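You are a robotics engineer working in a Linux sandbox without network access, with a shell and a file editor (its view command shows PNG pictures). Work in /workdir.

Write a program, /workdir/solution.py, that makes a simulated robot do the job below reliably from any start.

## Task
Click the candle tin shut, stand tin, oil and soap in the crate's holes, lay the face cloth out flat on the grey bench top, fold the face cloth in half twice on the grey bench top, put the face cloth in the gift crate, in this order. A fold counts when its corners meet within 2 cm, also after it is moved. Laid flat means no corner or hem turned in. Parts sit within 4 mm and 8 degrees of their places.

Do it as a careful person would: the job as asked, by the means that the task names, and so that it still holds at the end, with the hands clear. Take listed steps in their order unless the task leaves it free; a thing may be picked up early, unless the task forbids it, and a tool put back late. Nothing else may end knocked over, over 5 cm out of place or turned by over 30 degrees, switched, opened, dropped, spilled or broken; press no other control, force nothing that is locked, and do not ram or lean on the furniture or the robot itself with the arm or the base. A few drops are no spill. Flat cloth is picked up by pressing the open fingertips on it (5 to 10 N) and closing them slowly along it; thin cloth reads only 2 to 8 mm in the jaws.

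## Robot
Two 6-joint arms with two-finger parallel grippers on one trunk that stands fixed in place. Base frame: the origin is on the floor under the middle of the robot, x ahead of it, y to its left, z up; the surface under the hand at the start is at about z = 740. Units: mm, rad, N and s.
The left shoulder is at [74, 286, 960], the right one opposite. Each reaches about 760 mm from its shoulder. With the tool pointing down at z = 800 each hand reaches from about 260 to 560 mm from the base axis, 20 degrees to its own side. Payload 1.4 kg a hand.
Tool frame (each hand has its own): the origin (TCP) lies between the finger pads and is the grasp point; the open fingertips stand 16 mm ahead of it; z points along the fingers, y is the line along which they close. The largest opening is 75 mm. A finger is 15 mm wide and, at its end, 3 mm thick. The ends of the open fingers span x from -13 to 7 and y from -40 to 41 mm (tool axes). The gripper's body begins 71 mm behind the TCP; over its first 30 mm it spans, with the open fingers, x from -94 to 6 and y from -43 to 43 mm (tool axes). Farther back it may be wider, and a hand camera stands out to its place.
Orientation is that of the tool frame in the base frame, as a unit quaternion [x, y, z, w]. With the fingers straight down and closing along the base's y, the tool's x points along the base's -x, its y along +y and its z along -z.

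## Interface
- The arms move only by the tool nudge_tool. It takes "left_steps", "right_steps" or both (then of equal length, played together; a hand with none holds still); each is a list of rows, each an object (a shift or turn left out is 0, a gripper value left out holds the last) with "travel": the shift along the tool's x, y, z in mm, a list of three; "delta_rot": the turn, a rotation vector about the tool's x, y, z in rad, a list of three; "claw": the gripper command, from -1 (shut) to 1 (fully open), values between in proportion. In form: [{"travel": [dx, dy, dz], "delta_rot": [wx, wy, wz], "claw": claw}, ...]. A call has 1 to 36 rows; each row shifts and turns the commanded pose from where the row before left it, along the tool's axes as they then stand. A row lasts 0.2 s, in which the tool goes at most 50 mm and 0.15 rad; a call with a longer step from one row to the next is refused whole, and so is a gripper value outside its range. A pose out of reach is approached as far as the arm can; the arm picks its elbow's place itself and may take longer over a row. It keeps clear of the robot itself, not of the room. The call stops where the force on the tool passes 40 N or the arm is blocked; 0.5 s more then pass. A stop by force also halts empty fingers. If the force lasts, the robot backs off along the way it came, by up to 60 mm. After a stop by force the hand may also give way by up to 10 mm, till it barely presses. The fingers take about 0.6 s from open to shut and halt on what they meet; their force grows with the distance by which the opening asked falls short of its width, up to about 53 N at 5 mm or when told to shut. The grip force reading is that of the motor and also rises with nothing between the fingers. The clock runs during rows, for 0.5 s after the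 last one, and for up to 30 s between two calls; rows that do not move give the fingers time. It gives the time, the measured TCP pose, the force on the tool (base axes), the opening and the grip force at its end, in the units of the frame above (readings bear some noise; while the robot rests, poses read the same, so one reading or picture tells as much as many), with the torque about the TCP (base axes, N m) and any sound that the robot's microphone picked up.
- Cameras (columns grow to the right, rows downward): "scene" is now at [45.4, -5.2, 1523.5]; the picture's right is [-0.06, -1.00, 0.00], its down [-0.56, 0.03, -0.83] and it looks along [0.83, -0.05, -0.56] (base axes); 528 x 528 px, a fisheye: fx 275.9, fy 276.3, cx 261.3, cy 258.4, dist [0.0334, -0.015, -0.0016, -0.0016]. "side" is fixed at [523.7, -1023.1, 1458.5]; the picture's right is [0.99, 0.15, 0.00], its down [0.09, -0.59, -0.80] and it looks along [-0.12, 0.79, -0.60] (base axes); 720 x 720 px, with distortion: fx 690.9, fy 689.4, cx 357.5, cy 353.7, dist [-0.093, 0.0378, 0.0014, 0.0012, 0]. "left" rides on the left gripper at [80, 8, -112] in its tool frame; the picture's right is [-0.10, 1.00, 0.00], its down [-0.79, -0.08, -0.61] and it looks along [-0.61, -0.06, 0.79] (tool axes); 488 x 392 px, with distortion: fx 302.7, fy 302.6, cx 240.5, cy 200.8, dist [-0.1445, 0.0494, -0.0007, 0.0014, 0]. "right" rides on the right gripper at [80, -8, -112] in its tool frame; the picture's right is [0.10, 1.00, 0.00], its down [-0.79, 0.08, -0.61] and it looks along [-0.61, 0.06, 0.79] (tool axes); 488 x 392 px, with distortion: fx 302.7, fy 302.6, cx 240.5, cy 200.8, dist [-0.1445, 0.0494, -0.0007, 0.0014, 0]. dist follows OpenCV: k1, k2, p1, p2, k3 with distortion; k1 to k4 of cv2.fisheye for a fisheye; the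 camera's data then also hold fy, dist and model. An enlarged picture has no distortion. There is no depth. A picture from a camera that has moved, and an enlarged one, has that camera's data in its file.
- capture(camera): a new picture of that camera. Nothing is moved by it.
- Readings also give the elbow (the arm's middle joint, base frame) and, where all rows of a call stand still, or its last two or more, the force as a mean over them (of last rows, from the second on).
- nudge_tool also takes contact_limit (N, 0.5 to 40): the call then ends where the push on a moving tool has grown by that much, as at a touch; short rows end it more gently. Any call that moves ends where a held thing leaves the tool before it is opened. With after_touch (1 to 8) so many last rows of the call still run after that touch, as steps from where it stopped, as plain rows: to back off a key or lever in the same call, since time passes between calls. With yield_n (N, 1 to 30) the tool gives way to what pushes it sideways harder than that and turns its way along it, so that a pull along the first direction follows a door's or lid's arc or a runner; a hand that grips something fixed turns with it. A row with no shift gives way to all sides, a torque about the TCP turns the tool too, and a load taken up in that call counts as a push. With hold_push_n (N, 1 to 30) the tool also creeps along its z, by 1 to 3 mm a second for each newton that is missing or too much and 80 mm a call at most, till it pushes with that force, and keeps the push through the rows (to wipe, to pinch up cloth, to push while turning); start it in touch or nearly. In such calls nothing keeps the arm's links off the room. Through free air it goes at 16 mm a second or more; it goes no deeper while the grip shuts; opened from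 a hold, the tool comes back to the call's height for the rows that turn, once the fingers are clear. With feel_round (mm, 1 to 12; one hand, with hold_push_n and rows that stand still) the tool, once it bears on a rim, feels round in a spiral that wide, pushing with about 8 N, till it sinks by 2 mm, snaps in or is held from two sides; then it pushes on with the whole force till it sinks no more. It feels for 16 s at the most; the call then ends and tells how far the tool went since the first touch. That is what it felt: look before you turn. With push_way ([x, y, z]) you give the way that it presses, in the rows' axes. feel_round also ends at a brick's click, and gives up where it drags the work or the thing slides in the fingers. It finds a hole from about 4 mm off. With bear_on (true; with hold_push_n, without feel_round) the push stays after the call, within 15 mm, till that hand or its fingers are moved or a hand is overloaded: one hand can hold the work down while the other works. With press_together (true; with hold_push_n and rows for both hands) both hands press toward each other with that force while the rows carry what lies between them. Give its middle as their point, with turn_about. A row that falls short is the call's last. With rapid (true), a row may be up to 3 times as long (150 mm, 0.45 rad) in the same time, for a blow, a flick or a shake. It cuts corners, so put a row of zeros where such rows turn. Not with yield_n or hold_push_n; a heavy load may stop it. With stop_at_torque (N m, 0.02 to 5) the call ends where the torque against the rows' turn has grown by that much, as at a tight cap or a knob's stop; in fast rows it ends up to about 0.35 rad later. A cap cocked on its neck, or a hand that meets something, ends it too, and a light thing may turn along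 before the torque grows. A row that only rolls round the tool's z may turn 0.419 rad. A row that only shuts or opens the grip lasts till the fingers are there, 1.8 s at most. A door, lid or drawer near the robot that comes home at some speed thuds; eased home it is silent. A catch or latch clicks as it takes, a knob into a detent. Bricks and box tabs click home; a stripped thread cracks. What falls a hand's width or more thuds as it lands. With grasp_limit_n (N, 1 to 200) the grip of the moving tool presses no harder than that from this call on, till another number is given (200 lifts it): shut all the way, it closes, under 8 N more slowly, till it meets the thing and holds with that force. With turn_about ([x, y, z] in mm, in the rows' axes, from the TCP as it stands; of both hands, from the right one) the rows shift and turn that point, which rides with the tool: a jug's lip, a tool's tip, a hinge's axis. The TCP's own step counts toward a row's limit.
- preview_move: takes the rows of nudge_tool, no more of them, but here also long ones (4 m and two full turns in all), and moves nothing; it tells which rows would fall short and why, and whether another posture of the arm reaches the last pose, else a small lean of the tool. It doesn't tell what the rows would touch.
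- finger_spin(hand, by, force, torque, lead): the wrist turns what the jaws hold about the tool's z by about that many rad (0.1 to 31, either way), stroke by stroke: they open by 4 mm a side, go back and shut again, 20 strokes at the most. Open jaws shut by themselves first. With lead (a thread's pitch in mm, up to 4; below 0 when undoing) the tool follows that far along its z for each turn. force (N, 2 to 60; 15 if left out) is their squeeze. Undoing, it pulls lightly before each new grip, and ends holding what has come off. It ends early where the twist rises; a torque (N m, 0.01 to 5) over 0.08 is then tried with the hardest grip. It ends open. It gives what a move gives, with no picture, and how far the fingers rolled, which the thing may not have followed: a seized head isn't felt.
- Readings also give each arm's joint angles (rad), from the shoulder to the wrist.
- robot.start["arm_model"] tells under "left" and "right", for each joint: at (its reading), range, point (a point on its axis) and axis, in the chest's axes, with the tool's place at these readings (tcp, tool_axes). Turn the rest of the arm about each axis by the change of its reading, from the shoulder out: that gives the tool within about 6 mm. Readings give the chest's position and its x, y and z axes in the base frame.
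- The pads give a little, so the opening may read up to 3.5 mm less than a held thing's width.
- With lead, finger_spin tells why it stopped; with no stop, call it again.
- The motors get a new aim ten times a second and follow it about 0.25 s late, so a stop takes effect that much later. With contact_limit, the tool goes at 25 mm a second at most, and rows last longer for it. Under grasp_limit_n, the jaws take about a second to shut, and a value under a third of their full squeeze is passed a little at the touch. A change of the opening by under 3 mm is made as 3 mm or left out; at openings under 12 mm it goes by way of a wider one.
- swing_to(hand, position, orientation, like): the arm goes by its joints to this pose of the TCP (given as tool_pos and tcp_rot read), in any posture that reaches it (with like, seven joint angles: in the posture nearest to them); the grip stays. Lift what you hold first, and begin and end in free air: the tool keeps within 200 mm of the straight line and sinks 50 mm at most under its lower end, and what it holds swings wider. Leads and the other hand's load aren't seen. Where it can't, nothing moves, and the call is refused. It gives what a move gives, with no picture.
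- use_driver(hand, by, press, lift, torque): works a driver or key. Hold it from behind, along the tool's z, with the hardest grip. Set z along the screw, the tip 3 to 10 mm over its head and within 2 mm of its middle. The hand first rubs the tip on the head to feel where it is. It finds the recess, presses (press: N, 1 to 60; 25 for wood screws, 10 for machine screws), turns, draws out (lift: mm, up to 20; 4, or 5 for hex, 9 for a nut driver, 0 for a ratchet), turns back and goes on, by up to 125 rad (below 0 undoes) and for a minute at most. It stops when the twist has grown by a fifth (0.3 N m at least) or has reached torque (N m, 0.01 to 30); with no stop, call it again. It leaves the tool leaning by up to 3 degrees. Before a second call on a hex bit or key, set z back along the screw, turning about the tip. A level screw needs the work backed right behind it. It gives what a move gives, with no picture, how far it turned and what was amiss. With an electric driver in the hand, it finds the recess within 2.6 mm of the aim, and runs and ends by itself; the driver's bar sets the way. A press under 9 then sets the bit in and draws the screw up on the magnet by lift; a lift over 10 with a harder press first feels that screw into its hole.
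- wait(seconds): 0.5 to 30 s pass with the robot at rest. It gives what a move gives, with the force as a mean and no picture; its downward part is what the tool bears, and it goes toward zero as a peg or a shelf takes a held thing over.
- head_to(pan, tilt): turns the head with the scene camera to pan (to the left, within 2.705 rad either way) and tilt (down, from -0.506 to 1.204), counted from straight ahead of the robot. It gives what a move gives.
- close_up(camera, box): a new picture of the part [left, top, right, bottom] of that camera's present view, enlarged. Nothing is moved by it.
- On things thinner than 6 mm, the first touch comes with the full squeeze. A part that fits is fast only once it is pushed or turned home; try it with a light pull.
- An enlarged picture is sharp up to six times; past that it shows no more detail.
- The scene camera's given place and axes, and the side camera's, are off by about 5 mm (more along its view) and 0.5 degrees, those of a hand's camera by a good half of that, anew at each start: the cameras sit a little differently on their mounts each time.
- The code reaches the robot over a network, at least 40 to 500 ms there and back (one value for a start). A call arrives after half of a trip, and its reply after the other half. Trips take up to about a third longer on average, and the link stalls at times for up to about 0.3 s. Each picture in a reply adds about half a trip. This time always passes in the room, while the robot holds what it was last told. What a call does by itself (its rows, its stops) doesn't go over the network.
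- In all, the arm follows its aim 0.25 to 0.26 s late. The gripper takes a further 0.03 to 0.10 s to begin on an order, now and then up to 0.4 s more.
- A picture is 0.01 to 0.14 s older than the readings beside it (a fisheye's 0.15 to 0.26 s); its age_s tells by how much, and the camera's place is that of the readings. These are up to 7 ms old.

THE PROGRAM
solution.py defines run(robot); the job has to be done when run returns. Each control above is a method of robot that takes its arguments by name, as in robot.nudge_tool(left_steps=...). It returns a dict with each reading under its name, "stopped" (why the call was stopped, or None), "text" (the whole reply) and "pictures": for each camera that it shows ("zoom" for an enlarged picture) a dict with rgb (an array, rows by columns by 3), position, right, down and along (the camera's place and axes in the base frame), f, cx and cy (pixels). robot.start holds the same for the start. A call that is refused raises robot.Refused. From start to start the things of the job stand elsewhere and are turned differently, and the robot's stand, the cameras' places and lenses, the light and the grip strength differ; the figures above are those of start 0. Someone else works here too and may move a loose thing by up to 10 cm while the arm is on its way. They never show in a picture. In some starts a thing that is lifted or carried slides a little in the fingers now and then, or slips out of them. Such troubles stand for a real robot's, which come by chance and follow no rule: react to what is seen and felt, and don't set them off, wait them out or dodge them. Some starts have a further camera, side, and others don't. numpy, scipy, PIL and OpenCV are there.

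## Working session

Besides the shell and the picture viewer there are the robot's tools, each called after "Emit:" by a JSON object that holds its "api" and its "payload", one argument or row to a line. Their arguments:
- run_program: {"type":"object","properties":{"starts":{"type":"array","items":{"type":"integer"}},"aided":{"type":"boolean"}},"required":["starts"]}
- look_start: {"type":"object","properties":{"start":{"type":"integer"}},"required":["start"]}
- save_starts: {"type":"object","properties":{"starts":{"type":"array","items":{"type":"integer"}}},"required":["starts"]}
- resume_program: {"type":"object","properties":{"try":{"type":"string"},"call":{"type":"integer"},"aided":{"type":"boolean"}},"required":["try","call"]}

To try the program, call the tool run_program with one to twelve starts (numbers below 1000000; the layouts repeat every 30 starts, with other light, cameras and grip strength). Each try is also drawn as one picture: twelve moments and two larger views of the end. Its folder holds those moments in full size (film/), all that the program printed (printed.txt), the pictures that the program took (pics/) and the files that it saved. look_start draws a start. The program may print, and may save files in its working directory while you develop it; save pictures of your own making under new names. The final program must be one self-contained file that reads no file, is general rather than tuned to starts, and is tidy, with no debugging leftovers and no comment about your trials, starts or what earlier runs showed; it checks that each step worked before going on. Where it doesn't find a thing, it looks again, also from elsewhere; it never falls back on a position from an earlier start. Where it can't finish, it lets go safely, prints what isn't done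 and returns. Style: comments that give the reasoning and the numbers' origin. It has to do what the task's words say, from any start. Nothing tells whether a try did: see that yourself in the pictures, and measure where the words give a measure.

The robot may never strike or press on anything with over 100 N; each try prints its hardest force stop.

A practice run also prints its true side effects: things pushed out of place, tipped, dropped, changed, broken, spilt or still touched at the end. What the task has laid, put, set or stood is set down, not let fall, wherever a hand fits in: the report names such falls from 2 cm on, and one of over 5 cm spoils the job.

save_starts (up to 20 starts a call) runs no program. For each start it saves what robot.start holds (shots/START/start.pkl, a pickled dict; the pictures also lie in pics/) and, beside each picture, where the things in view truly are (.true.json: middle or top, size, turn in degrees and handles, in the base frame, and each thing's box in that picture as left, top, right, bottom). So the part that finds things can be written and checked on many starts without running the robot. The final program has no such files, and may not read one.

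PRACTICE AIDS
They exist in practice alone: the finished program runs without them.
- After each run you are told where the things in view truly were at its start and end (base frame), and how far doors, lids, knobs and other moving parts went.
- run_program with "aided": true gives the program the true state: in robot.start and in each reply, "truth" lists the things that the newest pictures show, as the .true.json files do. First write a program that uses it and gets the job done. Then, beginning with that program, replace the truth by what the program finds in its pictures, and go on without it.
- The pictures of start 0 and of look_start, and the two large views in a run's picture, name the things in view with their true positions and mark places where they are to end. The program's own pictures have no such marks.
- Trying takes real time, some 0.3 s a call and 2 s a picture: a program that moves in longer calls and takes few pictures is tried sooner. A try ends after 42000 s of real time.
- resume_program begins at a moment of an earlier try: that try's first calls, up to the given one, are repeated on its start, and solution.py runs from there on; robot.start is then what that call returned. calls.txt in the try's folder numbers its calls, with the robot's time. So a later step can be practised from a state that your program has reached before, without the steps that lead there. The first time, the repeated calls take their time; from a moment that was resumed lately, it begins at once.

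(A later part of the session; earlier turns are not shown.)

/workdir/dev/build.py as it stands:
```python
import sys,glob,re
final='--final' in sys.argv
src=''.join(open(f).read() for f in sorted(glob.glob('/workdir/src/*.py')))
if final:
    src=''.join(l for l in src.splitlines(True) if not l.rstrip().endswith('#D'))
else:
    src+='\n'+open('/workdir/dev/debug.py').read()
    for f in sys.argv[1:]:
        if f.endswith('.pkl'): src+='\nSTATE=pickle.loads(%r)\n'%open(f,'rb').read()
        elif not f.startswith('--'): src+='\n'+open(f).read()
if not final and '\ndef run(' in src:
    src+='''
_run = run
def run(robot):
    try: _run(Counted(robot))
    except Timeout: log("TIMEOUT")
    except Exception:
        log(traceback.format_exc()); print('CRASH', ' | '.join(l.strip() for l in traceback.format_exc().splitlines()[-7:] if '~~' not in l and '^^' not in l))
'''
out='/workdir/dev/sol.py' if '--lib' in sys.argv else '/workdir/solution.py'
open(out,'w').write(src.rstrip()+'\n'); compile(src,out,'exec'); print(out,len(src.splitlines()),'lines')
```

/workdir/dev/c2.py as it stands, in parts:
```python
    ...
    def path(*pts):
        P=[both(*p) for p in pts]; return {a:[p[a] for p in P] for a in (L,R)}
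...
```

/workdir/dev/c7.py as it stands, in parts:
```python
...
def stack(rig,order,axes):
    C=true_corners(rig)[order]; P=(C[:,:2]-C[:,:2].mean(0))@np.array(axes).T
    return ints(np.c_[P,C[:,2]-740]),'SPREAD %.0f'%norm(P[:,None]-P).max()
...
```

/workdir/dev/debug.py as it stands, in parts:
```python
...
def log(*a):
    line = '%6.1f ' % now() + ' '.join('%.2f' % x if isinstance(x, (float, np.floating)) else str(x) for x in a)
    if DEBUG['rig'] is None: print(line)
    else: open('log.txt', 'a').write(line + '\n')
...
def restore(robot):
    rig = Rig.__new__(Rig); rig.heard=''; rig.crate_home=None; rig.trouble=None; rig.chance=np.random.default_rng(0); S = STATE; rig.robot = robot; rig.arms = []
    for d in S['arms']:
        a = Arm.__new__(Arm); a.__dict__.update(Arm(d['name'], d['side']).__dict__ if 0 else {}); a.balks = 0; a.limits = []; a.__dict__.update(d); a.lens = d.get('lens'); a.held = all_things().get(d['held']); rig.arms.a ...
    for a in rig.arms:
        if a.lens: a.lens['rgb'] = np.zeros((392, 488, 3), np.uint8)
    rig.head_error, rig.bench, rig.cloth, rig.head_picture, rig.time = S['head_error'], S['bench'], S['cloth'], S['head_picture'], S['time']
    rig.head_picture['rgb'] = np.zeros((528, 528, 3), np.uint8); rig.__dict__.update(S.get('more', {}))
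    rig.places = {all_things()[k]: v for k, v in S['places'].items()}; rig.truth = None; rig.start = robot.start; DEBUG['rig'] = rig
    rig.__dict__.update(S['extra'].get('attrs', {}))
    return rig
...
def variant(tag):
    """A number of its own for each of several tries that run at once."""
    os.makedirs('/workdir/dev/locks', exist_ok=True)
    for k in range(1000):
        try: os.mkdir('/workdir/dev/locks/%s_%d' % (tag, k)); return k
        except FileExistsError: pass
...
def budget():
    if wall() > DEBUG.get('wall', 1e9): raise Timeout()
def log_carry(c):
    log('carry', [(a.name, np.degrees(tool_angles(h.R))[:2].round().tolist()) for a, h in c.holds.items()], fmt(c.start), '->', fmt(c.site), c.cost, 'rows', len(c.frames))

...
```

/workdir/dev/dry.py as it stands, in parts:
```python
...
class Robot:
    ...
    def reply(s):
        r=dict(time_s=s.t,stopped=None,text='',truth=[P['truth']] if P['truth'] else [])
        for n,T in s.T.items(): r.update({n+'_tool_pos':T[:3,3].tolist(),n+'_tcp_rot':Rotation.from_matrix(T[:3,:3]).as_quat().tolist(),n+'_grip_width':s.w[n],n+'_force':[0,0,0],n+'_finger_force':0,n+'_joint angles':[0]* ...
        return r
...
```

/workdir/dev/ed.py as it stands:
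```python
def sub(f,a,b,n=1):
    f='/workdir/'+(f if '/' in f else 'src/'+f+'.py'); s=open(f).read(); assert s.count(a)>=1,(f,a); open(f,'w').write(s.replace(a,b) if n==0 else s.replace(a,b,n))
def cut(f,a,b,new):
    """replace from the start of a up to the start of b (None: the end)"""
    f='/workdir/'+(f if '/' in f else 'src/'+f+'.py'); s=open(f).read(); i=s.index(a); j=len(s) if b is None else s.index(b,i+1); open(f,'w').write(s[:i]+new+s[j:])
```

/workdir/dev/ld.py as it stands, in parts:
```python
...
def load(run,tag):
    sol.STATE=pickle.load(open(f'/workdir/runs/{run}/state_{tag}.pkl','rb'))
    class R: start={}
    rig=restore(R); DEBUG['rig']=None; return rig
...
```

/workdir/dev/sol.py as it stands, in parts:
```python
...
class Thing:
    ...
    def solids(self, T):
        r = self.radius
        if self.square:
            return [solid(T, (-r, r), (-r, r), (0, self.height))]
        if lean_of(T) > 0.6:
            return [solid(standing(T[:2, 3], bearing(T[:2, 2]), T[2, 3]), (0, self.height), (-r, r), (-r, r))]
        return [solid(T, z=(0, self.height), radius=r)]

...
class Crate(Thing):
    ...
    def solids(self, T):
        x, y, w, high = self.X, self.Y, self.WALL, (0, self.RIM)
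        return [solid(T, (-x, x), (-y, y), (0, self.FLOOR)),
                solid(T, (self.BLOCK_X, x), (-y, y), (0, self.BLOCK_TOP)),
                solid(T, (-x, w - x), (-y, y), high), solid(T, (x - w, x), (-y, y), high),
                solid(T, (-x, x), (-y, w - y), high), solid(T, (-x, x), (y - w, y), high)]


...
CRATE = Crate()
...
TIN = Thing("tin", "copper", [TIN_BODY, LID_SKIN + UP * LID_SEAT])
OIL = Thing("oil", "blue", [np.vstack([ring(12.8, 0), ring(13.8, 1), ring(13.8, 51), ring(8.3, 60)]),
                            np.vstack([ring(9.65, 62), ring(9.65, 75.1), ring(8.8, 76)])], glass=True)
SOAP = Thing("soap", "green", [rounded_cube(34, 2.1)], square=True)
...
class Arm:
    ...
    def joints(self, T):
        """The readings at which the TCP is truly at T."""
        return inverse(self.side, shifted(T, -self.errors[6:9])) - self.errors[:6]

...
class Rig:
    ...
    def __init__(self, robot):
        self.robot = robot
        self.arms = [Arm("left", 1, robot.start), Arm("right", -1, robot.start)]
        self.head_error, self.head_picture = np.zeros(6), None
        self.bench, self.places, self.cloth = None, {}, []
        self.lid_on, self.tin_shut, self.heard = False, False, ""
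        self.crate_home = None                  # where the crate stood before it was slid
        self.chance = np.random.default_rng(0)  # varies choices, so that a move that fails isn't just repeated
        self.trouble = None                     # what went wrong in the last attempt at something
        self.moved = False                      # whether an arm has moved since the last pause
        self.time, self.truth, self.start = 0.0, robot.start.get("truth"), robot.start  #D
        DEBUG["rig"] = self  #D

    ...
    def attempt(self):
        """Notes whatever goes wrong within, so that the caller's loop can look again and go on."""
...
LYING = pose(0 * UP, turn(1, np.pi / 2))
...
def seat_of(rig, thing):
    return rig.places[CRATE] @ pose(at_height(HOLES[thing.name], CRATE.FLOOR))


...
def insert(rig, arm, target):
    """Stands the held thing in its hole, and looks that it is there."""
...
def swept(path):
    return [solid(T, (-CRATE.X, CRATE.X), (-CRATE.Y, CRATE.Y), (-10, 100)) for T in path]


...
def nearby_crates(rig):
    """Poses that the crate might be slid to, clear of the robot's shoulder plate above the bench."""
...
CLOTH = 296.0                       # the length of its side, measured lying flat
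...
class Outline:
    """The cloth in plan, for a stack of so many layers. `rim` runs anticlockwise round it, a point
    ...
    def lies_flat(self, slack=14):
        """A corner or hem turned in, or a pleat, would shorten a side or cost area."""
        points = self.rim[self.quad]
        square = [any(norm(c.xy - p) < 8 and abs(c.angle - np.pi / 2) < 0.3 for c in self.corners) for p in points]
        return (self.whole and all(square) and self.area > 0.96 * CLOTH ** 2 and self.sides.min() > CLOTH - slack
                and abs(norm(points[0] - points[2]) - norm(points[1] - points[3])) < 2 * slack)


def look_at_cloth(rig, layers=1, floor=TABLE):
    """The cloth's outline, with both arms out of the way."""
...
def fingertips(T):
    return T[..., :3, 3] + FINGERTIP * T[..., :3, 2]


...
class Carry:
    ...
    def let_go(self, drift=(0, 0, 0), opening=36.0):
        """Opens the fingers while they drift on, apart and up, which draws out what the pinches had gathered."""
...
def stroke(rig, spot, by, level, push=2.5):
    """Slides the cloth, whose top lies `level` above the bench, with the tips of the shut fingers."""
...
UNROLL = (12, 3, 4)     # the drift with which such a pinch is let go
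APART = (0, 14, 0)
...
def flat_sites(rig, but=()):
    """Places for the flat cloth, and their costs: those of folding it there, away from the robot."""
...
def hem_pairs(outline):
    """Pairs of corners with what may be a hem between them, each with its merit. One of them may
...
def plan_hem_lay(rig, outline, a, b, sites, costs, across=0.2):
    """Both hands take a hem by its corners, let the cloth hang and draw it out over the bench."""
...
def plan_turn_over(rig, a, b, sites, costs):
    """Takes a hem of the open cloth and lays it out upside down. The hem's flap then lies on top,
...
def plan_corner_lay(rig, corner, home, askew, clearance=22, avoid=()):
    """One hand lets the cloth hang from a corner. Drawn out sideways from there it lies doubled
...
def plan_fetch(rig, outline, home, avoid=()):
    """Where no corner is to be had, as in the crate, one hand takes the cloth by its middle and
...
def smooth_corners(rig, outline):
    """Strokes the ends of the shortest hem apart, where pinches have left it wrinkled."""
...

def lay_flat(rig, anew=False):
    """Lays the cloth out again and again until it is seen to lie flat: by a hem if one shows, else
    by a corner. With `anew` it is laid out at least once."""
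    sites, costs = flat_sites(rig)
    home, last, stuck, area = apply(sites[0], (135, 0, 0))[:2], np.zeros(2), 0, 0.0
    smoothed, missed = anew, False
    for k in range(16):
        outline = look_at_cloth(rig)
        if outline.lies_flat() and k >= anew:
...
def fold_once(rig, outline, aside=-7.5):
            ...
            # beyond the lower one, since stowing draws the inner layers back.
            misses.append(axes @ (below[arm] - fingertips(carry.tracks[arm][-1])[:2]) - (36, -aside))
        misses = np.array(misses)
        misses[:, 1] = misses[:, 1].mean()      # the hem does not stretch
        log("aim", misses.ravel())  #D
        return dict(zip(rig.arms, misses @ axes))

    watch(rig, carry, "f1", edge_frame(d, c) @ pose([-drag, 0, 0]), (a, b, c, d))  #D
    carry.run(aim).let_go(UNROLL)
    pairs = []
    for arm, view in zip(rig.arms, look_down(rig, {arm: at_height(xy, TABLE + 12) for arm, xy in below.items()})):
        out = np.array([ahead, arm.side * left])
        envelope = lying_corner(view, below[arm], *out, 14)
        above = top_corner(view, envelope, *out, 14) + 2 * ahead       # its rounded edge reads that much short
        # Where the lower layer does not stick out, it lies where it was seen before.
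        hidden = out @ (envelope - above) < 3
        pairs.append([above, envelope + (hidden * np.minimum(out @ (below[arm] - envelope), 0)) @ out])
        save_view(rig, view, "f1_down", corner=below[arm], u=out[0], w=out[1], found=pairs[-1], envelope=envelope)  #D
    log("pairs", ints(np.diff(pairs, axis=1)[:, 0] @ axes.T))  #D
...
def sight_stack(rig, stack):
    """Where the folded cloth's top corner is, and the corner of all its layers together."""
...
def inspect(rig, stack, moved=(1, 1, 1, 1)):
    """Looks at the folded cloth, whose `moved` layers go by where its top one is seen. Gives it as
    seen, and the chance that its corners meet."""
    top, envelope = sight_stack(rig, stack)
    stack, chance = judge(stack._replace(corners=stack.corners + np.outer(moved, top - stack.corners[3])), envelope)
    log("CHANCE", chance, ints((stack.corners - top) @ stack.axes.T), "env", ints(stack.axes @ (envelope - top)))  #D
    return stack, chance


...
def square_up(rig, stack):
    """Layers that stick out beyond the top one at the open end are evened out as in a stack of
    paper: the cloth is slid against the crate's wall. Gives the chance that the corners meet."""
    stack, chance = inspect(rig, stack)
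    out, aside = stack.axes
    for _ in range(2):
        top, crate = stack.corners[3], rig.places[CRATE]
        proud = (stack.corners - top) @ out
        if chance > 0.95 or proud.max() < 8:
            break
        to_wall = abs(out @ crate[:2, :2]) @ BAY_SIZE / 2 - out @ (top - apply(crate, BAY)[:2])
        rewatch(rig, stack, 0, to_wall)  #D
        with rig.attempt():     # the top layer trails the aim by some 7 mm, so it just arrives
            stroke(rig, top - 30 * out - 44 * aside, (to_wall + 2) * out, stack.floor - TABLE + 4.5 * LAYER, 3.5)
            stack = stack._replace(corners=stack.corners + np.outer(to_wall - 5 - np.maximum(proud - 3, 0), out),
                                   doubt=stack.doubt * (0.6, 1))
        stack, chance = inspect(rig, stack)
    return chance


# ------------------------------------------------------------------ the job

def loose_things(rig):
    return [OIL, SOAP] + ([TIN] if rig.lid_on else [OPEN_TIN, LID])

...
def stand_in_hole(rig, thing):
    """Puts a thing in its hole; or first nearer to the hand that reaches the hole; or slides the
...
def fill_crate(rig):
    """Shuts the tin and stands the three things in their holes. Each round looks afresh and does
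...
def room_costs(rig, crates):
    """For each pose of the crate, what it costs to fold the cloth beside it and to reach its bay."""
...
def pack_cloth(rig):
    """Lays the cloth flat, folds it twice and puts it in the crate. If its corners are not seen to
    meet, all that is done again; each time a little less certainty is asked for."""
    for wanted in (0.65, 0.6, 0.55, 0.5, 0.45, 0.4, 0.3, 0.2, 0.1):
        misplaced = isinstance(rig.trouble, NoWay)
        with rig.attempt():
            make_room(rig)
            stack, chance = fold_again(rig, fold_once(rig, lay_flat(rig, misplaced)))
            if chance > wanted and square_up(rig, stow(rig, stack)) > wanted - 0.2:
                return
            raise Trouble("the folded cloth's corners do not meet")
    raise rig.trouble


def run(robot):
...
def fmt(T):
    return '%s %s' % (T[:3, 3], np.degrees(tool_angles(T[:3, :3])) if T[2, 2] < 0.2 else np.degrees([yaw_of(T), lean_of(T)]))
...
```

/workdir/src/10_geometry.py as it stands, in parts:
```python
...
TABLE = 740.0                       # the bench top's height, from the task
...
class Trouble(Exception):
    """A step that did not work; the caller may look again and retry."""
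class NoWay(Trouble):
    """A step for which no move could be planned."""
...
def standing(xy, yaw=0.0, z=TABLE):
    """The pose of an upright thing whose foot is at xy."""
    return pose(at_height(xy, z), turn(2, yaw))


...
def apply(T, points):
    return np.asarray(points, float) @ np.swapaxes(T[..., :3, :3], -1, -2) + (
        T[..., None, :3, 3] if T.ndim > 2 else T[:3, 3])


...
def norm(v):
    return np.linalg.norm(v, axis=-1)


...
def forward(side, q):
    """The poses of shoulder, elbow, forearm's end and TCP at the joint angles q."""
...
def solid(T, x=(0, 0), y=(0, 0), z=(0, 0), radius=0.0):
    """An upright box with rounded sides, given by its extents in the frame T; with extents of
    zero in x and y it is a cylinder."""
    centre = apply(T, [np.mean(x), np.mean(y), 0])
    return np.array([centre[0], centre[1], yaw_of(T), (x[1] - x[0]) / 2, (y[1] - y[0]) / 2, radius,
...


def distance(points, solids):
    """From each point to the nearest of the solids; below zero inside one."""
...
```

```bash
cd /workdir; for s in 326 307 311; do echo == $s; grep -v -e " T " -e "crate \[" runs/042_start$s/log.txt | awk '/CYCLE/{on=1} on{print} /CHECKPOINT flat/{on=0}' | cut -c1-150 | grep -e CLOTH -e carry -e trouble -e CYCLE -e stroke| sed -e 's/ 740\. *//g; s/sides.*true/true/; s/ rows.*//; s/  */ /g' | head -42; done
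```

```text
== 326
 311.4 CYCLE 1122.91
 311.4 CLOTH area 0.30 true 0.29 [102. 154. 230. 13.] 809.00
 311.4 carry [('right', [-45.0, 0.0])] [520.9 -94.2] [54.2 0. ] -> [ 544.1 -134.6 ] [102.9 0. ] 1.42
 366.5 CLOTH area 0.47 true 0.46 [146. 262. 286. 175.] 772.00
 366.5 carry [('right', [-90.0, 0.0]), ('left', [180.0, 0.0])] [573.4 -8.7] [175.6 0. ] -> [632.2 58.7] [177.8 0. ] 3.39
 399.8 trouble the cloth slipped out
 406.7 CLOTH area 0.48 true 0.46 [136. 264. 285. 170.] 772.00
 406.7 carry [('right', [-90.0, 0.0]), ('left', [180.0, 0.0])] [585.7 -0.8] [176.7 0. ] -> [632.2 58.7] [177.8 0. ] 3.67
 452.9 CLOTH area 1.00 true 0.98 [297. 282. 293. 291.] 748.00
 464.4 stroke right [372. -59. 765.] [37.7 -0. 0. ] by [-11. 1.] went [-4.8 1.1 -3.8] [3.2 1.6 4.4]
 474.6 stroke right [615.8 -85. 765.1] [21.1 40.1 0. ] by [11. -1.] went [14. 0.7 -1.6] [-3.7 -1.8 3.3]
 482.9 CLOTH area 1.00 true 0.99 [297. 294. 291. 291.] 748.00
 524.4 CYCLE 2358.59
 524.4 CLOTH area 0.51 true 0.52 [281. 17. 294. 27.] 764.00
 524.4 carry [('left', [90.0, 0.0]), ('right', [90.0, 0.0])] [405.3 72.5] [-2.2 0. ] -> [336.8 87.4] [-0.7 0. ] 1.79
 577.3 CLOTH area 0.60 true 0.59 [296. 45. 295. 78.] 759.00
 577.3 carry [('right', [-90.0, 0.0]), ('left', [-90.0, 0.0])] [495.5 76.8] [177.9 0. ] -> [632.2 58.7] [177.8 0. ] 2.35
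 612.7 CLOTH area 1.01 true 1.00 [300. 287. 297. 295.] 749.00
 654.7 CYCLE 3277.82
 654.7 CLOTH area 0.51 true 0.52 [280. 20. 298. 27.] 765.00
 654.7 carry [('left', [90.0, 0.0]), ('right', [90.0, 0.0])] [406. 69.9] [-5.1 0. ] -> [336.8 87.4] [-0.7 0. ] 1.79
 701.6 CLOTH area 0.58 true 0.60 [296. 55. 296. 58.] 769.00
 701.6 carry [('right', [-90.0, 0.0]), ('left', [90.0, 0.0])] [499. 82.6] [-179.7 0. ] -> [632.2 58.7] [177.8 0. ] 2.43
 736.6 CLOTH area 1.00 true 0.98 [300. 289. 296. 289.] 749.00
 889.9 CYCLE 4738.99
 889.9 CLOTH area 0.27 true 0.24 [ 7. 10. 21. 11.] 783.00
 889.9 carry [('right', [180.0, 0.0])] [ 527.9 -388.1 ] [-90.1 0. ] -> [ 507.1 -175.7 ] [98.8 0. ] 1.03
 953.5 CLOTH area 0.32 true 0.31 [ 86. 23. 144. 53.] 783.00
 953.5 carry [('right', [-45.0, 0.0])] [ 437.4 -138.4 ] [49.1 0. ] -> [ 544.1 -134.6 ] [102.9 0. ] 1.26
 997.6 CLOTH area 0.31 true 0.31 [ 52. 80. 195. 116.] 781.00
 997.6 carry [('left', [135.0, 0.0])] [636.7 10.7] [-148.5 0. ] -> [433.7 277.4] [-77.9 0. ] 1.66
1033.8 CLOTH area 0.46 true 0.46 [132. 110. 234. 20.] 783.00
1033.8 carry [('left', [180.0, 0.0])] [462.7 3.4] [93.5 0. ] -> [471.8 287.8] [-87.9 0. ] 0.54
1083.5 CLOTH area 0.61 true 0.60 [162. 210. 197. 251.] 771.00
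1083.5 carry [('left', [180.0, 0.0])] [548.5 256.7] [-158.1 0. ] -> [471.8 287.8] [-87.9 0. ] 0.50
1119.3 CLOTH area 0.39 true 0.38 [279. 114. 133. 284.] 779.00
1119.3 carry [('right', [180.0, 0.0]), ('left', [-90.0, 0.0])] [505.9 155.8] [-169.2 0. ] -> [635.9 24.4] [176.4 0. ] 3.06
1166.2 CLOTH area 0.76 true 0.75 [207. 193. 292. 280.] 770.00
== 307
 268.5 CYCLE 952.10
 268.5 CLOTH area 0.31 true 0.31 [ 97. 163. 261. 63.] 802.00
 268.5 carry [('right', [0.0, 0.0])] [ 430.7 -101.8 ] [63.2 0. ] -> [ 341.2 -130.4 ] [74.8 0. ] 0.64
 318.9 CLOTH area 0.50 true 0.50 [253. 286. 282. 255.] 768.00
 318.9 carry [('right', [-90.0, 0.0]), ('left', [-90.0, 0.0])] [408.3 -22.3] [151.6 0. ] -> [558.9 55.3] [179.2 0. ] 0.62
 363.1 CLOTH area 1.01 true 0.99 [299. 292. 293. 291.] 750.00
 404.6 CYCLE 1788.25
 404.6 CLOTH area 0.48 true 0.49 [295. 66. 296. 44.] 764.00
 404.6 carry [('left', [90.0, 0.0]), ('right', [90.0, 0.0])] [417.4 45.7] [0.7 0. ] -> [263.2 115.1] [-4.3 0. ] 1.06
 456.4 CLOTH area 0.50 true 0.50 [296. 26. 294. 17.] 762.00
 456.4 carry [('right', [-90.0, 0.0]), ('left', [-90.0, 0.0])] [399. 119.7] [-175.9 0. ] -> [558.9 55.3] [179.2 0. ] 0.62
 503.5 CLOTH area 0.50 true 0.51 [293. 24. 144. 156.] 776.00
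 503.5 carry [('left', [180.0, 0.0])] [562.4 170. ] [-137.6 0. ] -> [403.8 276.6] [-87.9 0. ] 0.62
 544.3 CLOTH area 0.49 true 0.48 [288. 209. 203. 290.] 769.00
 544.3 carry [('right', [-90.0, 0.0]), ('left', [-90.0, 0.0])] [442.6 149.6] [-167.2 0. ] -> [562.2 52.3] [174.2 0. ] 1.01
 598.0 CLOTH area 1.00 true 0.99 [294. 284. 299. 293.] 753.00
 749.7 CYCLE 4268.43
 749.7 CLOTH area 0.28 true 0.26 [21. 11. 12. 14.] 777.00
 749.7 carry [('right', [-90.0, 0.0])] [ 521.8 -419.5 757. ] [68.1 0. ] -> [402. 72.1] [49.9 0. ] 0.33
 804.5 CLOTH area 0.22 true 0.21 [84. 34. 68. 18.] 793.00
 804.5 carry [('left', [0.0, 0.0])] [328.3 78.1] [7.8 0. ] -> [320.1 263.8] [-66.1 0. ] 0.38
 828.4 trouble the cloth slipped out
 833.4 CLOTH area 0.25 true 0.24 [96. 34. 79. 16.] 786.00
 833.4 carry [('left', [-135.0, 0.0])] [468.1 78.8] [-170.6 0. ] -> [365.7 266.1] [-77.9 0. ] 0.84
 876.9 CLOTH area 0.45 true 0.44 [144. 177. 63. 278.] 778.00
 876.9 carry [('right', [180.0, 0.0]), ('left', [90.0, 0.0])] [455.1 148.3] [-146.1 0. ] -> [558.1 69.6] [-176.9 0. ] 1.46
 917.8 CLOTH area 0.60 true 0.57 [ 46. 253. 114. 294.] 764.00
 917.8 carry [('right', [-90.0, 0.0]), ('left', [-90.0, 0.0])] [559.1 75.4] [-178.9 0. ] -> [558.9 55.3] [179.2 0. ] 1.22
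 970.9 CLOTH area 0.62 true 0.60 [ 33. 286. 114. 294.] 760.00
 970.9 carry [('left', [90.0, 0.0]), ('right', [90.0, 0.0])] [422.6 78.9] [-11.3 0. ] -> [263.2 115.1] [-4.3 0. ] 1.06
1014.1 CLOTH area 0.95 true 0.94 [298. 295. 242. 298.] 762.00
1014.1 carry [('right', [-90.0, 0.0]), ('left', [-90.0, 0.0])] [525.9 105.6] [178.3 0. ] -> [295.5 84.9] [173.1 0. ] 0.89
1061.2 CLOTH area 1.01 true 0.99 [294. 297. 277. 290.] 758.00
1073.2 stroke left [289. -49.9 765. ] [-56.8 -0. 0. ] by [-14.1 1.7] went [-8.2 0.6 -4.7] [ 2.4 -2.3 5.7]
1086.0 stroke right [529.8 -82.4 766.1] [24.9 22.9 0. ] by [14.1 -1.7] went [14. -1.5 -3.2] [-3.2 -1. 2.7]
1093.7 CLOTH area 1.02 true 1.00 [294. 295. 290. 291.] 758.00
1129.3 CYCLE 7494.75
1129.3 CLOTH area 0.50 true 0.49 [ 16. 298. 59. 282.] 776.00
== 311
 296.0 CYCLE 1215.75
 296.0 CLOTH area 0.30 true 0.30 [101. 161. 239. 28.] 809.00
 296.0 carry [('right', [0.0, 0.0])] [ 462.6 -124.4 ] [67.6 0. ] -> [ 365.5 -111.1 ] [79.6 0. ] 0.47
 349.1 CLOTH area 0.48 true 0.47 [212. 226. 221. 240.] 765.00
 349.1 carry [('right', [180.0, 0.0]), ('left', [-90.0, 0.0])] [427.9 -18. ] [148.5 0. ] -> [573.8 63.3] [178.7 0. ] 1.21
 402.8 CLOTH area 1.00 true 0.98 [295. 290. 245. 244.] 757.00
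 402.8 carry [('left', [-90.0, 0.0]), ('right', [-90.0, 0.0])] [416.5 -58.7] [81.3 0. ] -> [474.4 155.7] [73.8 0. ] 2.15
 446.7 CLOTH area 1.03 true 1.00 [295. 295. 292. 295.] 752.00
 481.0 CYCLE 2418.51
 481.0 CLOTH area 0.51 true 0.50 [294. 13. 294. 13.] 762.00
 481.0 carry [('right', [-90.0, 0.0]), ('left', [180.0, 0.0])] [508.8 3.8] [160.5 0. ] -> [572.3 74.7] [177.8 0. ] 1.66
 527.5 CLOTH area 1.01 true 0.99 [293. 292. 297. 289.] 751.00
 679.1 CYCLE 3752.90
 679.1 CLOTH area 0.26 true 0.24 [24. 11. 9. 10.] 783.00
 679.1 carry [('right', [-135.0, 0.0])] [ 546.9 -472.6 ] [156.6 0. ] -> [ 486.8 -127.9 ] [105.7 0. ] 1.45
 730.4 CLOTH area 0.25 true 0.23 [31. 8. 21. 7.] 789.00
 730.4 carry [('left', [0.0, 0.0])] [349.8 -47. ] [-38.1 0. ] -> [319.3 274.9] [-66.1 0. ] 0.38
 781.7 CLOTH area 0.25 true 0.24 [128. 51. 91. 30.] 809.00
 781.7 carry [('left', [180.0, 0.0])] [466.1 112.6] [120. 0.] -> [403. 287.7] [-87.9 0. ] 0.38
 815.3 trouble the cloth could not be pinched
 821.4 CLOTH area 0.25 true 0.24 [128. 51. 90. 26.] 809.00
 821.4 carry [('left', [-135.0, 0.0])] [462.4 111.5] [116.2 0. ] -> [364.9 277.2] [-77.9 0. ] 0.84
 860.4 trouble the cloth slipped out
 865.8 CLOTH area 0.26 true 0.26 [130. 53. 99. 36.] 808.00
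 865.8 carry [('left', [180.0, 0.0])] [465.2 107.8] [117.1 0. ] -> [403. 287.7] [-87.9 0. ] 0.38
 898.1 trouble the cloth could not be pinched
 904.0 CLOTH area 0.26 true 0.26 [130. 53. 99. 35.] 808.00
 904.0 carry [('left', [-135.0, 0.0])] [465.2 107.3] [117.5 0. ] -> [364.9 277.2] [-77.9 0. ] 0.84
 932.5 trouble the cloth slipped out
 938.0 CLOTH area 0.26 true 0.26 [129. 53. 98. 34.] 808.00
 938.0 carry [('left', [180.0, 0.0])] [463.7 105. ] [115.7 0. ] -> [403. 287.7] [-87.9 0. ] 0.38
 978.3 trouble the cloth could not be pinched
 984.4 CLOTH area 0.26 true 0.26 [131. 54. 98. 34.] 808.00
 984.4 carry [('left', [-135.0, 0.0])] [463.7 105.4] [114.8 0. ] -> [364.9 277.2] [-77.9 0. ] 0.84
1006.9 trouble the cloth slipped out
1012.4 CLOTH area 0.26 true 0.26 [130. 54. 99. 34.] 808.00
1012.4 carry [('left', [180.0, 0.0])] [462.5 101.8] [114.4 0. ] -> [403. 287.7] [-87.9 0. ] 0.38
1056.6 trouble the cloth could not be pinched
1063.0 CLOTH area 0.26 true 0.25 [131. 54. 104. 37.] 808.00
1063.0 carry [('left', [-135.0, 0.0])] [467.7 103.5] [116.1 0. ] -> [364.9 277.2] [-77.9 0. ] 0.84
1105.7 trouble the cloth could not be pinched
1111.2 CLOTH area 0.26 true 0.26 [131. 54. 105. 36.] 808.00
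```

```bash
cd /workdir; sed -n 1,134p src/55_cloth_sight.py; sed -n 165,205p src/55_cloth_sight.py; grep -n "rig.time\|self.time" src/*.py dev/debug.py | cut -c1-140
```

```text
# -------------------------------------------------------- seeing the cloth
CLOTH = 296.0                       # the length of its side, measured lying flat
LAYER = 6.0                         # how much each layer adds to a stack's height

# A corner of the outline: its place, the directions of the two edges that leave it (the cloth lies
# anticlockwise of the first), their angle, how much it looks like a real one, and where it is on the rim.
Corner = namedtuple("Corner", "xy first second angle merit index")


def fitted_line(points):
    centre = points.mean(0)
    return centre, np.linalg.svd(points - centre, full_matrices=False)[2][0]


def crossing(a, b):
    return a[0] + a[1] * cross2(b[0] - a[0], b[1]) / (cross2(a[1], b[1]) + 1e-9)


def cloth_mask(view):
    """The cloth's pixels; they end where its colour has fallen to half."""
    pink = view.mask("pink") & view.over_bench(120)
    found, labels = blobs(cv2.morphologyEx(pink.astype(np.uint8), cv2.MORPH_OPEN, np.ones((3, 3))))
    if not found or found[0][0] < 60:
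        raise Trouble("the cloth is not to be seen")
    pink, strength = labels == found[0][2], view.tones[1]
    nearby = cv2.dilate(np.minimum(strength, np.median(strength[pink])) * pink, np.ones((5, 5)))
    found, labels = blobs(pink & (strength > 0.5 * nearby))
    return labels == found[0][2]


def border(mask):
    """The smoothed outline of a mask's largest part."""
    contours = cv2.findContours(mask.astype(np.uint8), cv2.RETR_EXTERNAL, cv2.CHAIN_APPROX_NONE)[0]
    return gaussian_filter1d(max(contours, key=len)[:, 0].astype(float), 1.5, axis=0, mode="wrap")


class Outline:
    """The cloth in plan, for a stack of so many layers. `rim` runs anticlockwise round it, a point
    every 2 mm. Its foot lies where the picture's outline, cast on its bottom and on its top, overlaps."""

    def __init__(self, view, layers=1, floor=TABLE):
        self.view, self.mask = view, cloth_mask(view)
        contour = border(self.mask)
        self.whole = view.within(contour, 2).all()
        casts = [view.on_level(contour, floor + z)[:, :2] for z in (1, layers * LAYER - 1)]
        low = casts[0].min(0) - 5
        shape = np.ceil(np.minimum(casts[0].max(0) + 5 - low, 1000) * 2).astype(int)[::-1]
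        foot, top = [cv2.fillPoly(np.zeros(shape, np.uint8), [np.int32((cast - low) * 16)], 1, shift=3) for cast in casts]
        rim = border(foot & top) / 2 + low
        twice = cross2(rim, np.roll(rim, -1, 0))
        self.area = abs(twice.sum()) / 2
        self.centre = twice @ (rim + np.roll(rim, -1, 0)) / (3 * twice.sum())
        self.rim = along_loop(rim if twice.sum() > 0 else rim[::-1], 2.0)[0]

    def solids(self):
        """Boxes round five slices of it: a low skirt each, and a core as high as a loose heap."""
        _, size, yaw = cv2.minAreaRect(self.rim.astype(np.float32))
        frame = standing(self.centre, np.radians(yaw + 90 * (size[1] > size[0])))
        x, y, _ = apply(inv(frame), at_height(self.rim, TABLE)).T
        cuts, boxes = np.linspace(x.min(), x.max(), 6), []
        for low, high in zip(cuts, cuts[1:]):
            across = y[(x >= low - 1) & (x <= high + 1)]
            boxes.append(solid(frame, (low, high), (across.min(), across.max()), (0, 16)))
            if np.ptp(across) > 36:
                boxes.append(solid(frame, np.clip((low, high), cuts[0] + 15, cuts[-1] - 15),
                                   (across.min() + 15, across.max() - 15), (0, 45)))
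        return boxes

    def along(self, first, last):
        return self.rim[np.arange(first, last + 1) % len(self.rim)]

    @cached_property
    def relief(self):
        """How fast the shade changes within the cloth (a share per mm); zero where it lies flat."""
        scale = self.view.scale(at_height(self.centre, TABLE))
        inner = (depth_in(self.mask) > 3 * scale).astype(np.float32)
        shade = np.log(self.view.tones[2] + 0.05)
        shade = cv2.GaussianBlur(shade * inner, (0, 0), 2 * scale) / (cv2.GaussianBlur(inner, (0, 0), 2 * scale) + 1e-6)
        return np.hypot(*np.gradient(shade)) * scale * (depth_in(self.mask) > 5 * scale)

    def roughness(self, xy, radius):
        around = xy + np.concatenate([ring(r, 0, n=24)[:, :2] for r in np.arange(3, radius, 3)])
        return np.percentile(self.view.sample(self.relief, self.view.pixels(at_height(around, TABLE + LAYER))), 95)

    @cached_property
    def corners(self):
        """A real corner is pointed, has straight edges, and mostly lies flat; a fold's end is round."""
        ahead, behind = np.roll(self.rim, -11, 0) - self.rim, np.roll(self.rim, 11, 0) - self.rim
        bend = wrap(bearing(ahead) - bearing(-behind))
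        peaks = (bend > 0.6) & (bend >= np.max([np.roll(bend, k) for k in range(-10, 11)], 0))
        found = []
        for i in np.nonzero(peaks)[0]:
            sides = [self.along(i + 4, i + 20), self.along(i - 20, i - 4)[::-1]]
            lines = [fitted_line(side) for side in sides]
            first, second = [way * np.sign(way @ (side[-1] - side[0])) for (_, way), side in zip(lines, sides)]
            angle, apex = (bearing(second) - bearing(first)) % (2 * np.pi), crossing(*lines)
            near = self.along(i - 6, i + 6)
            point = near[np.argmin(near @ unit(first + second))]
            blunt = norm(apex - point) * np.sin(angle / 2)
            wavy = max(cross2(side - centre, way).std() for side, (centre, way) in zip(sides, lines))
            rough = self.roughness(point + 30 * unit(first + second), 28)
            merit = norm(point - self.centre) / 60 - blunt / 3 - wavy / 2 - min(rough / 0.03, 1) - 4 * max(angle - 1.7, 0)
            found.append(Corner(point + 1.5 * unit(apex - point), first, second, angle, merit, i))
            DEBUG.setdefault("feat", {})[i] = (blunt, wavy, rough)  #D
        return found

    @cached_property
    def quad(self):
        """Where on the rim its four outermost corners are, anticlockwise."""
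        yaw = np.radians(cv2.minAreaRect(self.rim.astype(np.float32))[2])
        return np.argmax(heading(yaw + np.pi / 4 + np.arange(4) * np.pi / 2) @ self.rim.T, 1)

    def edge(self, first, last):
        """The rim between two of its points."""
        return self.along(first, first + (last - first) % len(self.rim))

    @cached_property
    def edges(self):
        return [self.edge(a, b) for a, b in zip(self.quad, np.roll(self.quad, -1))]

    @cached_property
    def sides(self):
        return np.array([norm(edge[-1] - edge[0]) for edge in self.edges])

    def lies_flat(self, slack=14):
        """A corner or hem turned in, or a pleat, would shorten a side or cost area."""
        points = self.rim[self.quad]
        square = [any(norm(c.xy - p) < 8 and abs(c.angle - np.pi / 2) < 0.3 for c in self.corners) for p in points]
        return (self.whole and all(square) and self.area > 0.96 * CLOTH ** 2 and self.sides.min() > CLOTH - slack
                and abs(norm(points[0] - points[2]) - norm(points[1] - points[3])) < 2 * slack)


def top_corner(view, envelope, ahead, aside, top):
    """The corner of a stack's top layer, which lies `top` above the bench and up to 40 mm within
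    the corner of the whole stack. It is evenly lit, and shades what lies beside it."""
    shade, corner, steps = np.log(view.rgb[..., 0] + 8), np.array(envelope, float), np.arange(-40, 14, 0.25)
    for (out, along), first in zip(((ahead, aside), (aside, ahead)) * 2, (30, 12, 7, 7)):
        corner += out * ((envelope - corner) @ out)
        across = corner - np.arange(first, first + 14)[:, None, None] * along + steps[:, None] * out
        profile = gaussian_filter1d(np.median(view.sample(shade, view.pixels(at_height(across, TABLE + top))), 0), 1.5)
        drops = np.nonzero(profile[:-8] - profile[8:] > 0.05)[0]
        if len(drops):
            corner += out * steps[drops[0] + 7]
    return corner


def overhead(rig, arm, point, beside):
    """The pose that puts a hand's camera as nearly straight above a point as the arm reaches, with
    the point showing above the fingertips, and how far off the vertical that is; or None."""
    rng, n = np.random.default_rng(5), 12000
    way, off = bearing(point - arm_base(arm.side)), 260 * rng.uniform(0, 1, n) ** 2
    R = tool(way + rng.uniform(-2.1, 2.1, n), rng.uniform(-0.6, 0.5, n), rng.uniform(-0.8, 0.8, n))
    T = pose(point + at_height(-off[:, None] * heading(way), 230) - R @ arm.mount[:3, 3], R)
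    across, down, along = apply(inv(T @ arm.mount), [point])[:, 0].T
    good = (abs(across / along) < 0.4) & (abs(down / along + 0.36) < 0.07) & (arm.slack(T) > 0.1)
    T, off = T[good], off[good]
    for k in np.argsort(off / 15 + abs(arm.joints(T) - arm.joints(arm.T)).max(-1))[:80]:
        if rig.room(arm, T[k], None, beside) > 20:
            return T[k], off[k]
    return None, np.inf


def look_down(rig, points):
    """The hand cameras' views of a point for each given arm. From straight above, no layer hides
    one that sticks out beneath it, and their heights don't matter."""
    goals = {arm: arm.rest for arm in rig.arms}
    for arm, point in points.items():
        goals[arm], off = overhead(rig, arm, point, goals[rig.other(arm)])
        log("look down", arm.name, off)  #D
        if goals[arm] is None:
            raise Trouble("no hand can look at the cloth's corner")
    rig.travel(goals)
    return [rig.hand_close_view(arm, point, 115) for arm, point in points.items()]
src/30_robot.py:108:        self.time, self.truth, self.start = 0.0, robot.start.get("truth"), robot.start  #D
src/30_robot.py:118:        self.time, self.reply, self.truth = reply["time_s"], reply, reply.get("truth")  #D
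src/30_robot.py:283:        rows = max(len(self.timed(arm, q, 0, step)) for arm, q in ways.items())
src/30_robot.py:284:        (a, A), (b, B) = tracks = [(arm, self.timed(arm, q, rows, step)) for arm, q in ways.items()]
src/30_robot.py:299:            batches.append({arm: self.timed(arm, q, 0, step)})
dev/debug.py:42:             places={k.name: v for k, v in rig.places.items()}, cloth=rig.cloth, head_picture=hp, extra=extra, time=rig.time
dev/debug.py:51:    rig.head_error, rig.bench, rig.cloth, rig.head_picture, rig.time = S['head_error'], S['bench'], S['cloth'], S['head_pict
```

```bash
cd /workdir; cat > /tmp/e4.py <<'E'
import sys; sys.path.insert(0,'/workdir/dev')
from ed import *
cut('65_laying','def lay_flat',None,'''def rate_corners(rig, outline, last, missed):
    """Adds what is known to the corners' merits. Hung from any point, the cloth's lowest point is a
    real corner: so the end away from the `last` hold comes next. Spots that were `missed` are shunned."""
    def rated(corner):
        misses = sum(norm(spots - corner.xy).min() < 60 for spots in missed)
        known = [norm(xy - corner.xy) < 60 for xy in rig.real_corners]
        return corner._replace(merit=corner.merit + (1.5 if any(known) else -0.7 * bool(known)) - 0.5 * misses ** 2)

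    outline.corners = [rated(corner) for corner in outline.corners]
    return sorted(outline.corners, key=lambda c: rig.chance.normal(0, 0.2) - c.merit + 2 * (norm(c.xy - last) < 60))


def plan_opening(rig, outline, sites, costs, last, stuck, missed):
    """The next carry that opens the cloth, by a hem if one shows and else by a corner, and the
    drift to let go with. `stuck` counts the carries that have changed nothing."""
    corners, home = rate_corners(rig, outline, last, missed), apply(sites[0], (135, 0, 0))[:2]
    opened, noise = outline.area > 0.8 * CLOTH ** 2, 0.1 + 0.2 * min(stuck, 2)
    pairs = [(merit + rig.chance.normal(0, noise) - 2 * (norm((a.xy + b.xy) / 2 - last) < 90), a, b)
             for merit, a, b in hem_pairs(outline)]
    for _, a, b in sorted([pair for pair in pairs if pair[0] > -1.3], key=lambda pair: -pair[0])[:4]:
        log("hem", a.xy, b.xy, _)  #D
        if opened and (carry := plan_turn_over(rig, a, b, sites, costs)):
            return carry, UNROLL
        if (opened or stuck % 3 < 2) and (carry := plan_hem_lay(rig, outline, a, b, sites, costs)):
            return carry, APART
    for corner in corners[:5] if len(missed) % 5 < 4 else ():
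        log("corner", corner.xy, corner.merit)  #D
        if carry := plan_corner_lay(rig, corner, home, len(missed) % 2):
            return carry, APART
    if carry := plan_fetch(rig, outline, home):
        return carry, APART
    raise NoWay("no hand can lay the cloth out from where it lies")


def lay_flat(rig, anew=False):
    """Lays the cloth out again and again until it is seen to lie flat; with `anew` at least once."""
    sites, costs = flat_sites(rig)
    last, missed, stuck, area, smoothed = np.zeros(2), [], 0, 0.0, anew
    for k in range(12):
        outline = look_at_cloth(rig)
        if outline.lies_flat() and k >= anew:
            return outline
        budget()  #D
        smoothed = not smoothed and outline.lies_flat(40)
        if smoothed:
            with rig.attempt():
                smooth_corners(rig, outline)
            continue
        stuck = stuck + 1 if abs(outline.area - area) < 0.08 * CLOTH ** 2 else 0
        area = outline.area
        carry, drift = plan_opening(rig, outline, sites, costs, last, stuck, missed)
        log_carry(carry)  #D
        with rig.attempt():
            carry.run().let_go(drift)
            last, rig.real_corners = carry.site[:2, 3], []
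        missed = missed + [np.array([fingertips(way[2])[:2] for way in carry.down.values()])] if rig.trouble else []
    raise Trouble("the cloth would not lie flat")
''')
sub('30_robot','''        self.lid_on, self.tin_shut, self.heard''','''        self.real_corners = []                  # where the folded cloth's free corners were last seen
        self.lid_on, self.tin_shut, self.heard''')
sub('30_robot','''        self.time, self.truth, self.start = 0.0, robot.start.get("truth"), robot.start  #D''','''        self.time = 0.0
        self.truth, self.start = robot.start.get("truth"), robot.start  #D''')
sub('30_robot','''        self.time, self.reply, self.truth = reply["time_s"], reply, reply.get("truth")  #D''','''        self.time = reply["time_s"]
        self.reply, self.truth = reply, reply.get("truth")  #D''')
sub('70_folding','''    carry.run(aim).let_go(UNROLL)
''','''    carry.run(aim).let_go(UNROLL)
    rig.real_corners = list(below.values())
''')
sub('70_folding','''    top, envelope = sight_stack(rig, stack)
''','''    rig.real_corners = [stack.corners[3]]
    top, envelope = sight_stack(rig, stack)
''')
sub('70_folding','''        with rig.attempt():     # the top layer trails the aim by some 7 mm, so it just arrives
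            stroke(rig, top - 30 * out - 44 * aside, (to_wall + 2) * out,''','''        with rig.attempt():     # the top layer trails the aim by some 9 mm, so it just arrives
            stroke(rig, top - 30 * out - 44 * aside, (to_wall + 6) * out,''')
sub('80_job','''            raise Trouble("the folded cloth's corners do not meet")
    raise rig.trouble''','''            raise Trouble("the folded cloth's corners do not meet")
        if rig.time > PATIENCE:
            break
    raise rig.trouble''')
sub('80_job','''# ------------------------------------------------------------------ the job
''','''# ------------------------------------------------------------------ the job
PATIENCE = 2400.0                   # s after which the cloth is not begun again; a round takes some 250

''')
sub('dev/debug.py',"rig.heard=''; rig.crate_home=None;","rig.heard=''; rig.real_corners=[]; rig.moved=False; rig.crate_home=None;")
E
python3 /tmp/e4.py; python3 dev/build.py --lib; python3 -c "import sys; print(sys.version)"
```

```text
/workdir/dev/sol.py 3041 lines
3.13.15 (main, Aug  5 2026, 12:25:43) [GCC 15.3.0]
```

```bash
cd /workdir; python3 - <<'E'
import sys; sys.path.insert(0,'/workdir/dev')
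from ed import *
sub('65_laying','''    for _, a, b in sorted([pair for pair in pairs if pair[0] > -1.3], key=lambda pair: -pair[0])[:4]:''','''    pairs = [pair for pair in pairs if pair[0] > -1.3 and len(missed) < 3]
    for _, a, b in sorted(pairs, key=lambda pair: -pair[0])[:4]:''')
E
python3 dev/build.py --lib; cat > /tmp/r5.py <<'E'
import sys; sys.path.insert(0,'/workdir/dev')
from ld import *
import y1,glob,time,cProfile,pstats
np.set_printoptions(precision=2,suppress=True); sol.log=lambda *a:0
run=sys.argv[1]
rig=load(run,'filled2')
for a in rig.arms: a.read=forward(a.side,a.joints(a.rest))[-1]
pr=cProfile.Profile(); pr.enable()
t=time.time(); goals=nearby_crates(rig); room_costs(rig,goals); print('room',time.time()-t)
t=time.time(); sites,costs=flat_sites(rig); print('sites',time.time()-t)
for f in sorted(glob.glob(f'/workdir/runs/{run}/dbg/*cloth.pkl'))[:14]:
    d,v=y1.load(f); t=time.time(); o=Outline(v); rig.cloth=o.solids(); fl=o.lies_flat(); t1=time.time()
    if fl: print('flat'); continue
    try: c,dr=plan_opening(rig,o,sites,costs,np.zeros(2),0,[]); print('%.2f'%(o.area/CLOTH**2),len(c.holds),fmt(c.start),'%.1f %.1f'%(t1-t,time.time()-t1))
    except Trouble as e: print(e,time.time()-t1)
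pr.disable(); pstats.Stats(pr).sort_stats('cumtime').print_stats(16)
E
python3 /tmp/r5.py 042_start326 | cut -c1-150; awk '{d=$2-p; p=$2; s[$4]+=d; n[$4]++} END{for(k in s) print k, n[k], s[k]}' runs/042_start326/calls.txt
```

```text
/workdir/dev/sol.py 3042 lines
room 2.144679546356201
sites 1.6078367233276367
0.30 1 [520.86 -94.23 740.  ] [54.23  0.  ] 0.1 0.6
0.47 2 [573.4   -8.73 740.  ] [175.64   0.  ] 0.1 0.2
0.48 2 [585.72  -0.85 740.  ] [176.72   0.  ] 0.1 0.2
1.00 2 [373.84  78.77 740.  ] [-1.69  0.  ] 0.1 0.2
flat
0.51 2 [405.25  72.53 740.  ] [-2.17  0.  ] 0.1 0.3
0.60 2 [370.93  82.75 740.  ] [0.68 0.  ] 0.1 0.2
flat
0.51 2 [406.04  69.91 740.  ] [-5.12  0.  ] 0.1 0.2
0.58 2 [499.02  82.62 740.  ] [-179.74    0.  ] 0.1 0.2
flat
0.28 1 [392.3  -55.08 740.  ] [38.68  0.  ] 0.1 0.6
0.26 1 [ 553.54 -531.2   740.  ] [96.91  0.  ] 0.1 1.2
0.27 1 [ 615.76 -467.75  740.  ] [-166.23    0.  ] 0.1 0.7
         3673292 function calls (3672889 primitive calls) in 9.271 seconds

   Ordered by: cumulative time
   List reduced from 498 to 16 due to restriction <16>

   ncalls  tottime  percall  cumtime  percall filename:lineno(function)
       11    0.000    0.000    4.622    0.420 /workdir/dev/sol.py:2467(plan_opening)
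        2    0.001    0.001    3.455    1.728 /workdir/dev/sol.py:2351(flat_sites)
        5    0.002    0.000    3.037    0.607 /workdir/dev/sol.py:2417(plan_corner_lay)
       17    0.006    0.000    3.010    0.177 /workdir/dev/sol.py:2261(plan_carry)
      115    0.014    0.000    2.161    0.019 /workdir/dev/sol.py:1005(apart)
        2    0.001    0.000    2.139    1.070 /workdir/dev/sol.py:2339(can_lay)
        1    0.023    0.023    2.123    2.123 /workdir/dev/sol.py:2854(room_costs)
    20216    1.035    0.000    2.085    0.000 /workdir/dev/sol.py:155(inverse)
       56    0.002    0.000    2.010    0.036 /workdir/dev/sol.py:2157(clear)
      464    0.021    0.000    1.985    0.004 /workdir/dev/sol.py:2105(holding)
      464    0.124    0.000    1.949    0.004 /workdir/dev/sol.py:2076(reaching)
    13225    0.074    0.000    1.901    0.000 /workdir/dev/sol.py:721(joints)
     6854    0.029    0.000    1.860    0.000 /workdir/dev/sol.py:1008(body)
     6991    0.033    0.000    1.767    0.000 /workdir/dev/sol.py:758(links)
       12    0.103    0.009    1.714    0.143 /workdir/dev/sol.py:2122(free_sites)
       29    0.000    0.000    1.706    0.059 {built-in method builtins.all}


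wait 71 102.7
swing_to 2 3.7
head_to 1 1.5
capture 53 46.2
nudge_tool 263 1000.9
close_up 87 41.1
```

```bash
cd /workdir; cat > /tmp/r6.py <<'E'
import sys; sys.path.insert(0,'/workdir/dev')
from ld import *
import y1,glob,time
np.set_printoptions(precision=1,suppress=True)
class Got(BaseException): pass
sol.log=lambda *a:print('  ',*a)
rig=load('042_start309','cal1')
rig.places={CRATE:standing((487.5,-401.4),np.radians(23.4)),SOAP:standing((398,-610.8),.67)}; rig.places[TIN]=seat_of(rig,TIN); rig.lid_on=rig.tin_shut=True
rig.places[OIL]=standing((397.8,-298.8),np.radians(-107-0),TABLE+OIL.radius)@LYING
for yaw in (-107,73,58.9+90,58.9-90,-121):
    T=standing((397.8,-298.8),np.radians(yaw),TABLE+OIL.radius)@LYING; print(yaw,apply(T,OIL.middle),distance(apply(T,OIL.middle),swept([rig.places[CRATE]])))
rig.places[OIL]=standing((397.8,-298.8),np.radians(73),TABLE+OIL.radius)@LYING
rig.cloth=[solid(standing((380,0),0),(-100,100),(-150,150),(0,20))]
for a in rig.arms: a.read=forward(a.side,a.joints(a.rest))[-1]
def tr(goals,*a,**k): raise Got(goals)
rig.travel=tr; sol.look_round=lambda *a:[]
def show_try(*a): pass
try: fill_crate(rig)
except Got as g: print('go')
for xy,yaw in (((400,-250),73),((341.7,-291.6),120.6),((450,-200),0),((450,-200),180),((350,-200),-90),((550,-150),30),((550,-150),210),((300,-100),180)):
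    rig.places[CRATE]=standing((600,-450),.3); rig.places[TIN]=seat_of(rig,TIN); rig.cloth=[]
    rig.places[OIL]=standing(xy,np.radians(yaw),TABLE+OIL.radius)@LYING
    try: stand_in_hole(rig,OIL)
    except Got as g: print('go')
    except Trouble as e: print(xy,yaw,e)
E
python3 /tmp/r6.py 2>&1 | cut -c1-170 | tail -32
```

```text
-107 [ 386.7 -335.1  753.8] -1.1526653012797397
73 [ 408.9 -262.5  753.8] 56.724246071512226
148.9 [ 365.3 -279.2  753.8] 58.72218008265634
-31.1 [ 430.3 -318.4  753.8] -3.1505993124238643
-121 [ 378.2 -331.4  753.8] 5.66511751913923
   trouble no hand can move the oil
go
   drag right [ 464.5 -388.3  781. ] [17.2  0.   0. ] [ 600. -450.  740.] [17.2  0. ] -> [ 457.2 -372.7  740. ] [4.7 0. ] 0.9862141898936567
go
   drag right [ 446.1 -423.   781. ] [107.2   0.    0. ] [ 600. -450.  740.] [17.2  0. ] -> [ 445.9 -428.7  740. ] [-0.7  0. ] 1.0540737727628788
go
   drag right [ 464.5 -388.3  781. ] [17.2  0.   0. ] [ 600. -450.  740.] [17.2  0. ] -> [ 457.2 -372.7  740. ] [4.7 0. ] 0.9862141898936567
go
   drag right [ 464.5 -388.3  781. ] [17.2  0.   0. ] [ 600. -450.  740.] [17.2  0. ] -> [ 457.2 -372.7  740. ] [4.7 0. ] 0.9862141898936567
go
   drag right [ 446.1 -423.   781. ] [107.2   0.    0. ] [ 600. -450.  740.] [17.2  0. ] -> [ 445.9 -428.7  740. ] [-0.7  0. ] 1.0540737727628788
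go
   drag right [ 464.5 -388.3  781. ] [17.2  0.   0. ] [ 600. -450.  740.] [17.2  0. ] -> [ 457.2 -372.7  740. ] [4.7 0. ] 0.9862141898936567
go
   drag right [ 464.5 -388.3  781. ] [17.2  0.   0. ] [ 600. -450.  740.] [17.2  0. ] -> [ 457.2 -372.7  740. ] [4.7 0. ] 0.9862141898936567
go
   drag right [ 464.5 -388.3  781. ] [17.2  0.   0. ] [ 600. -450.  740.] [17.2  0. ] -> [ 457.2 -372.7  740. ] [4.7 0. ] 0.9862141898936567
go
```

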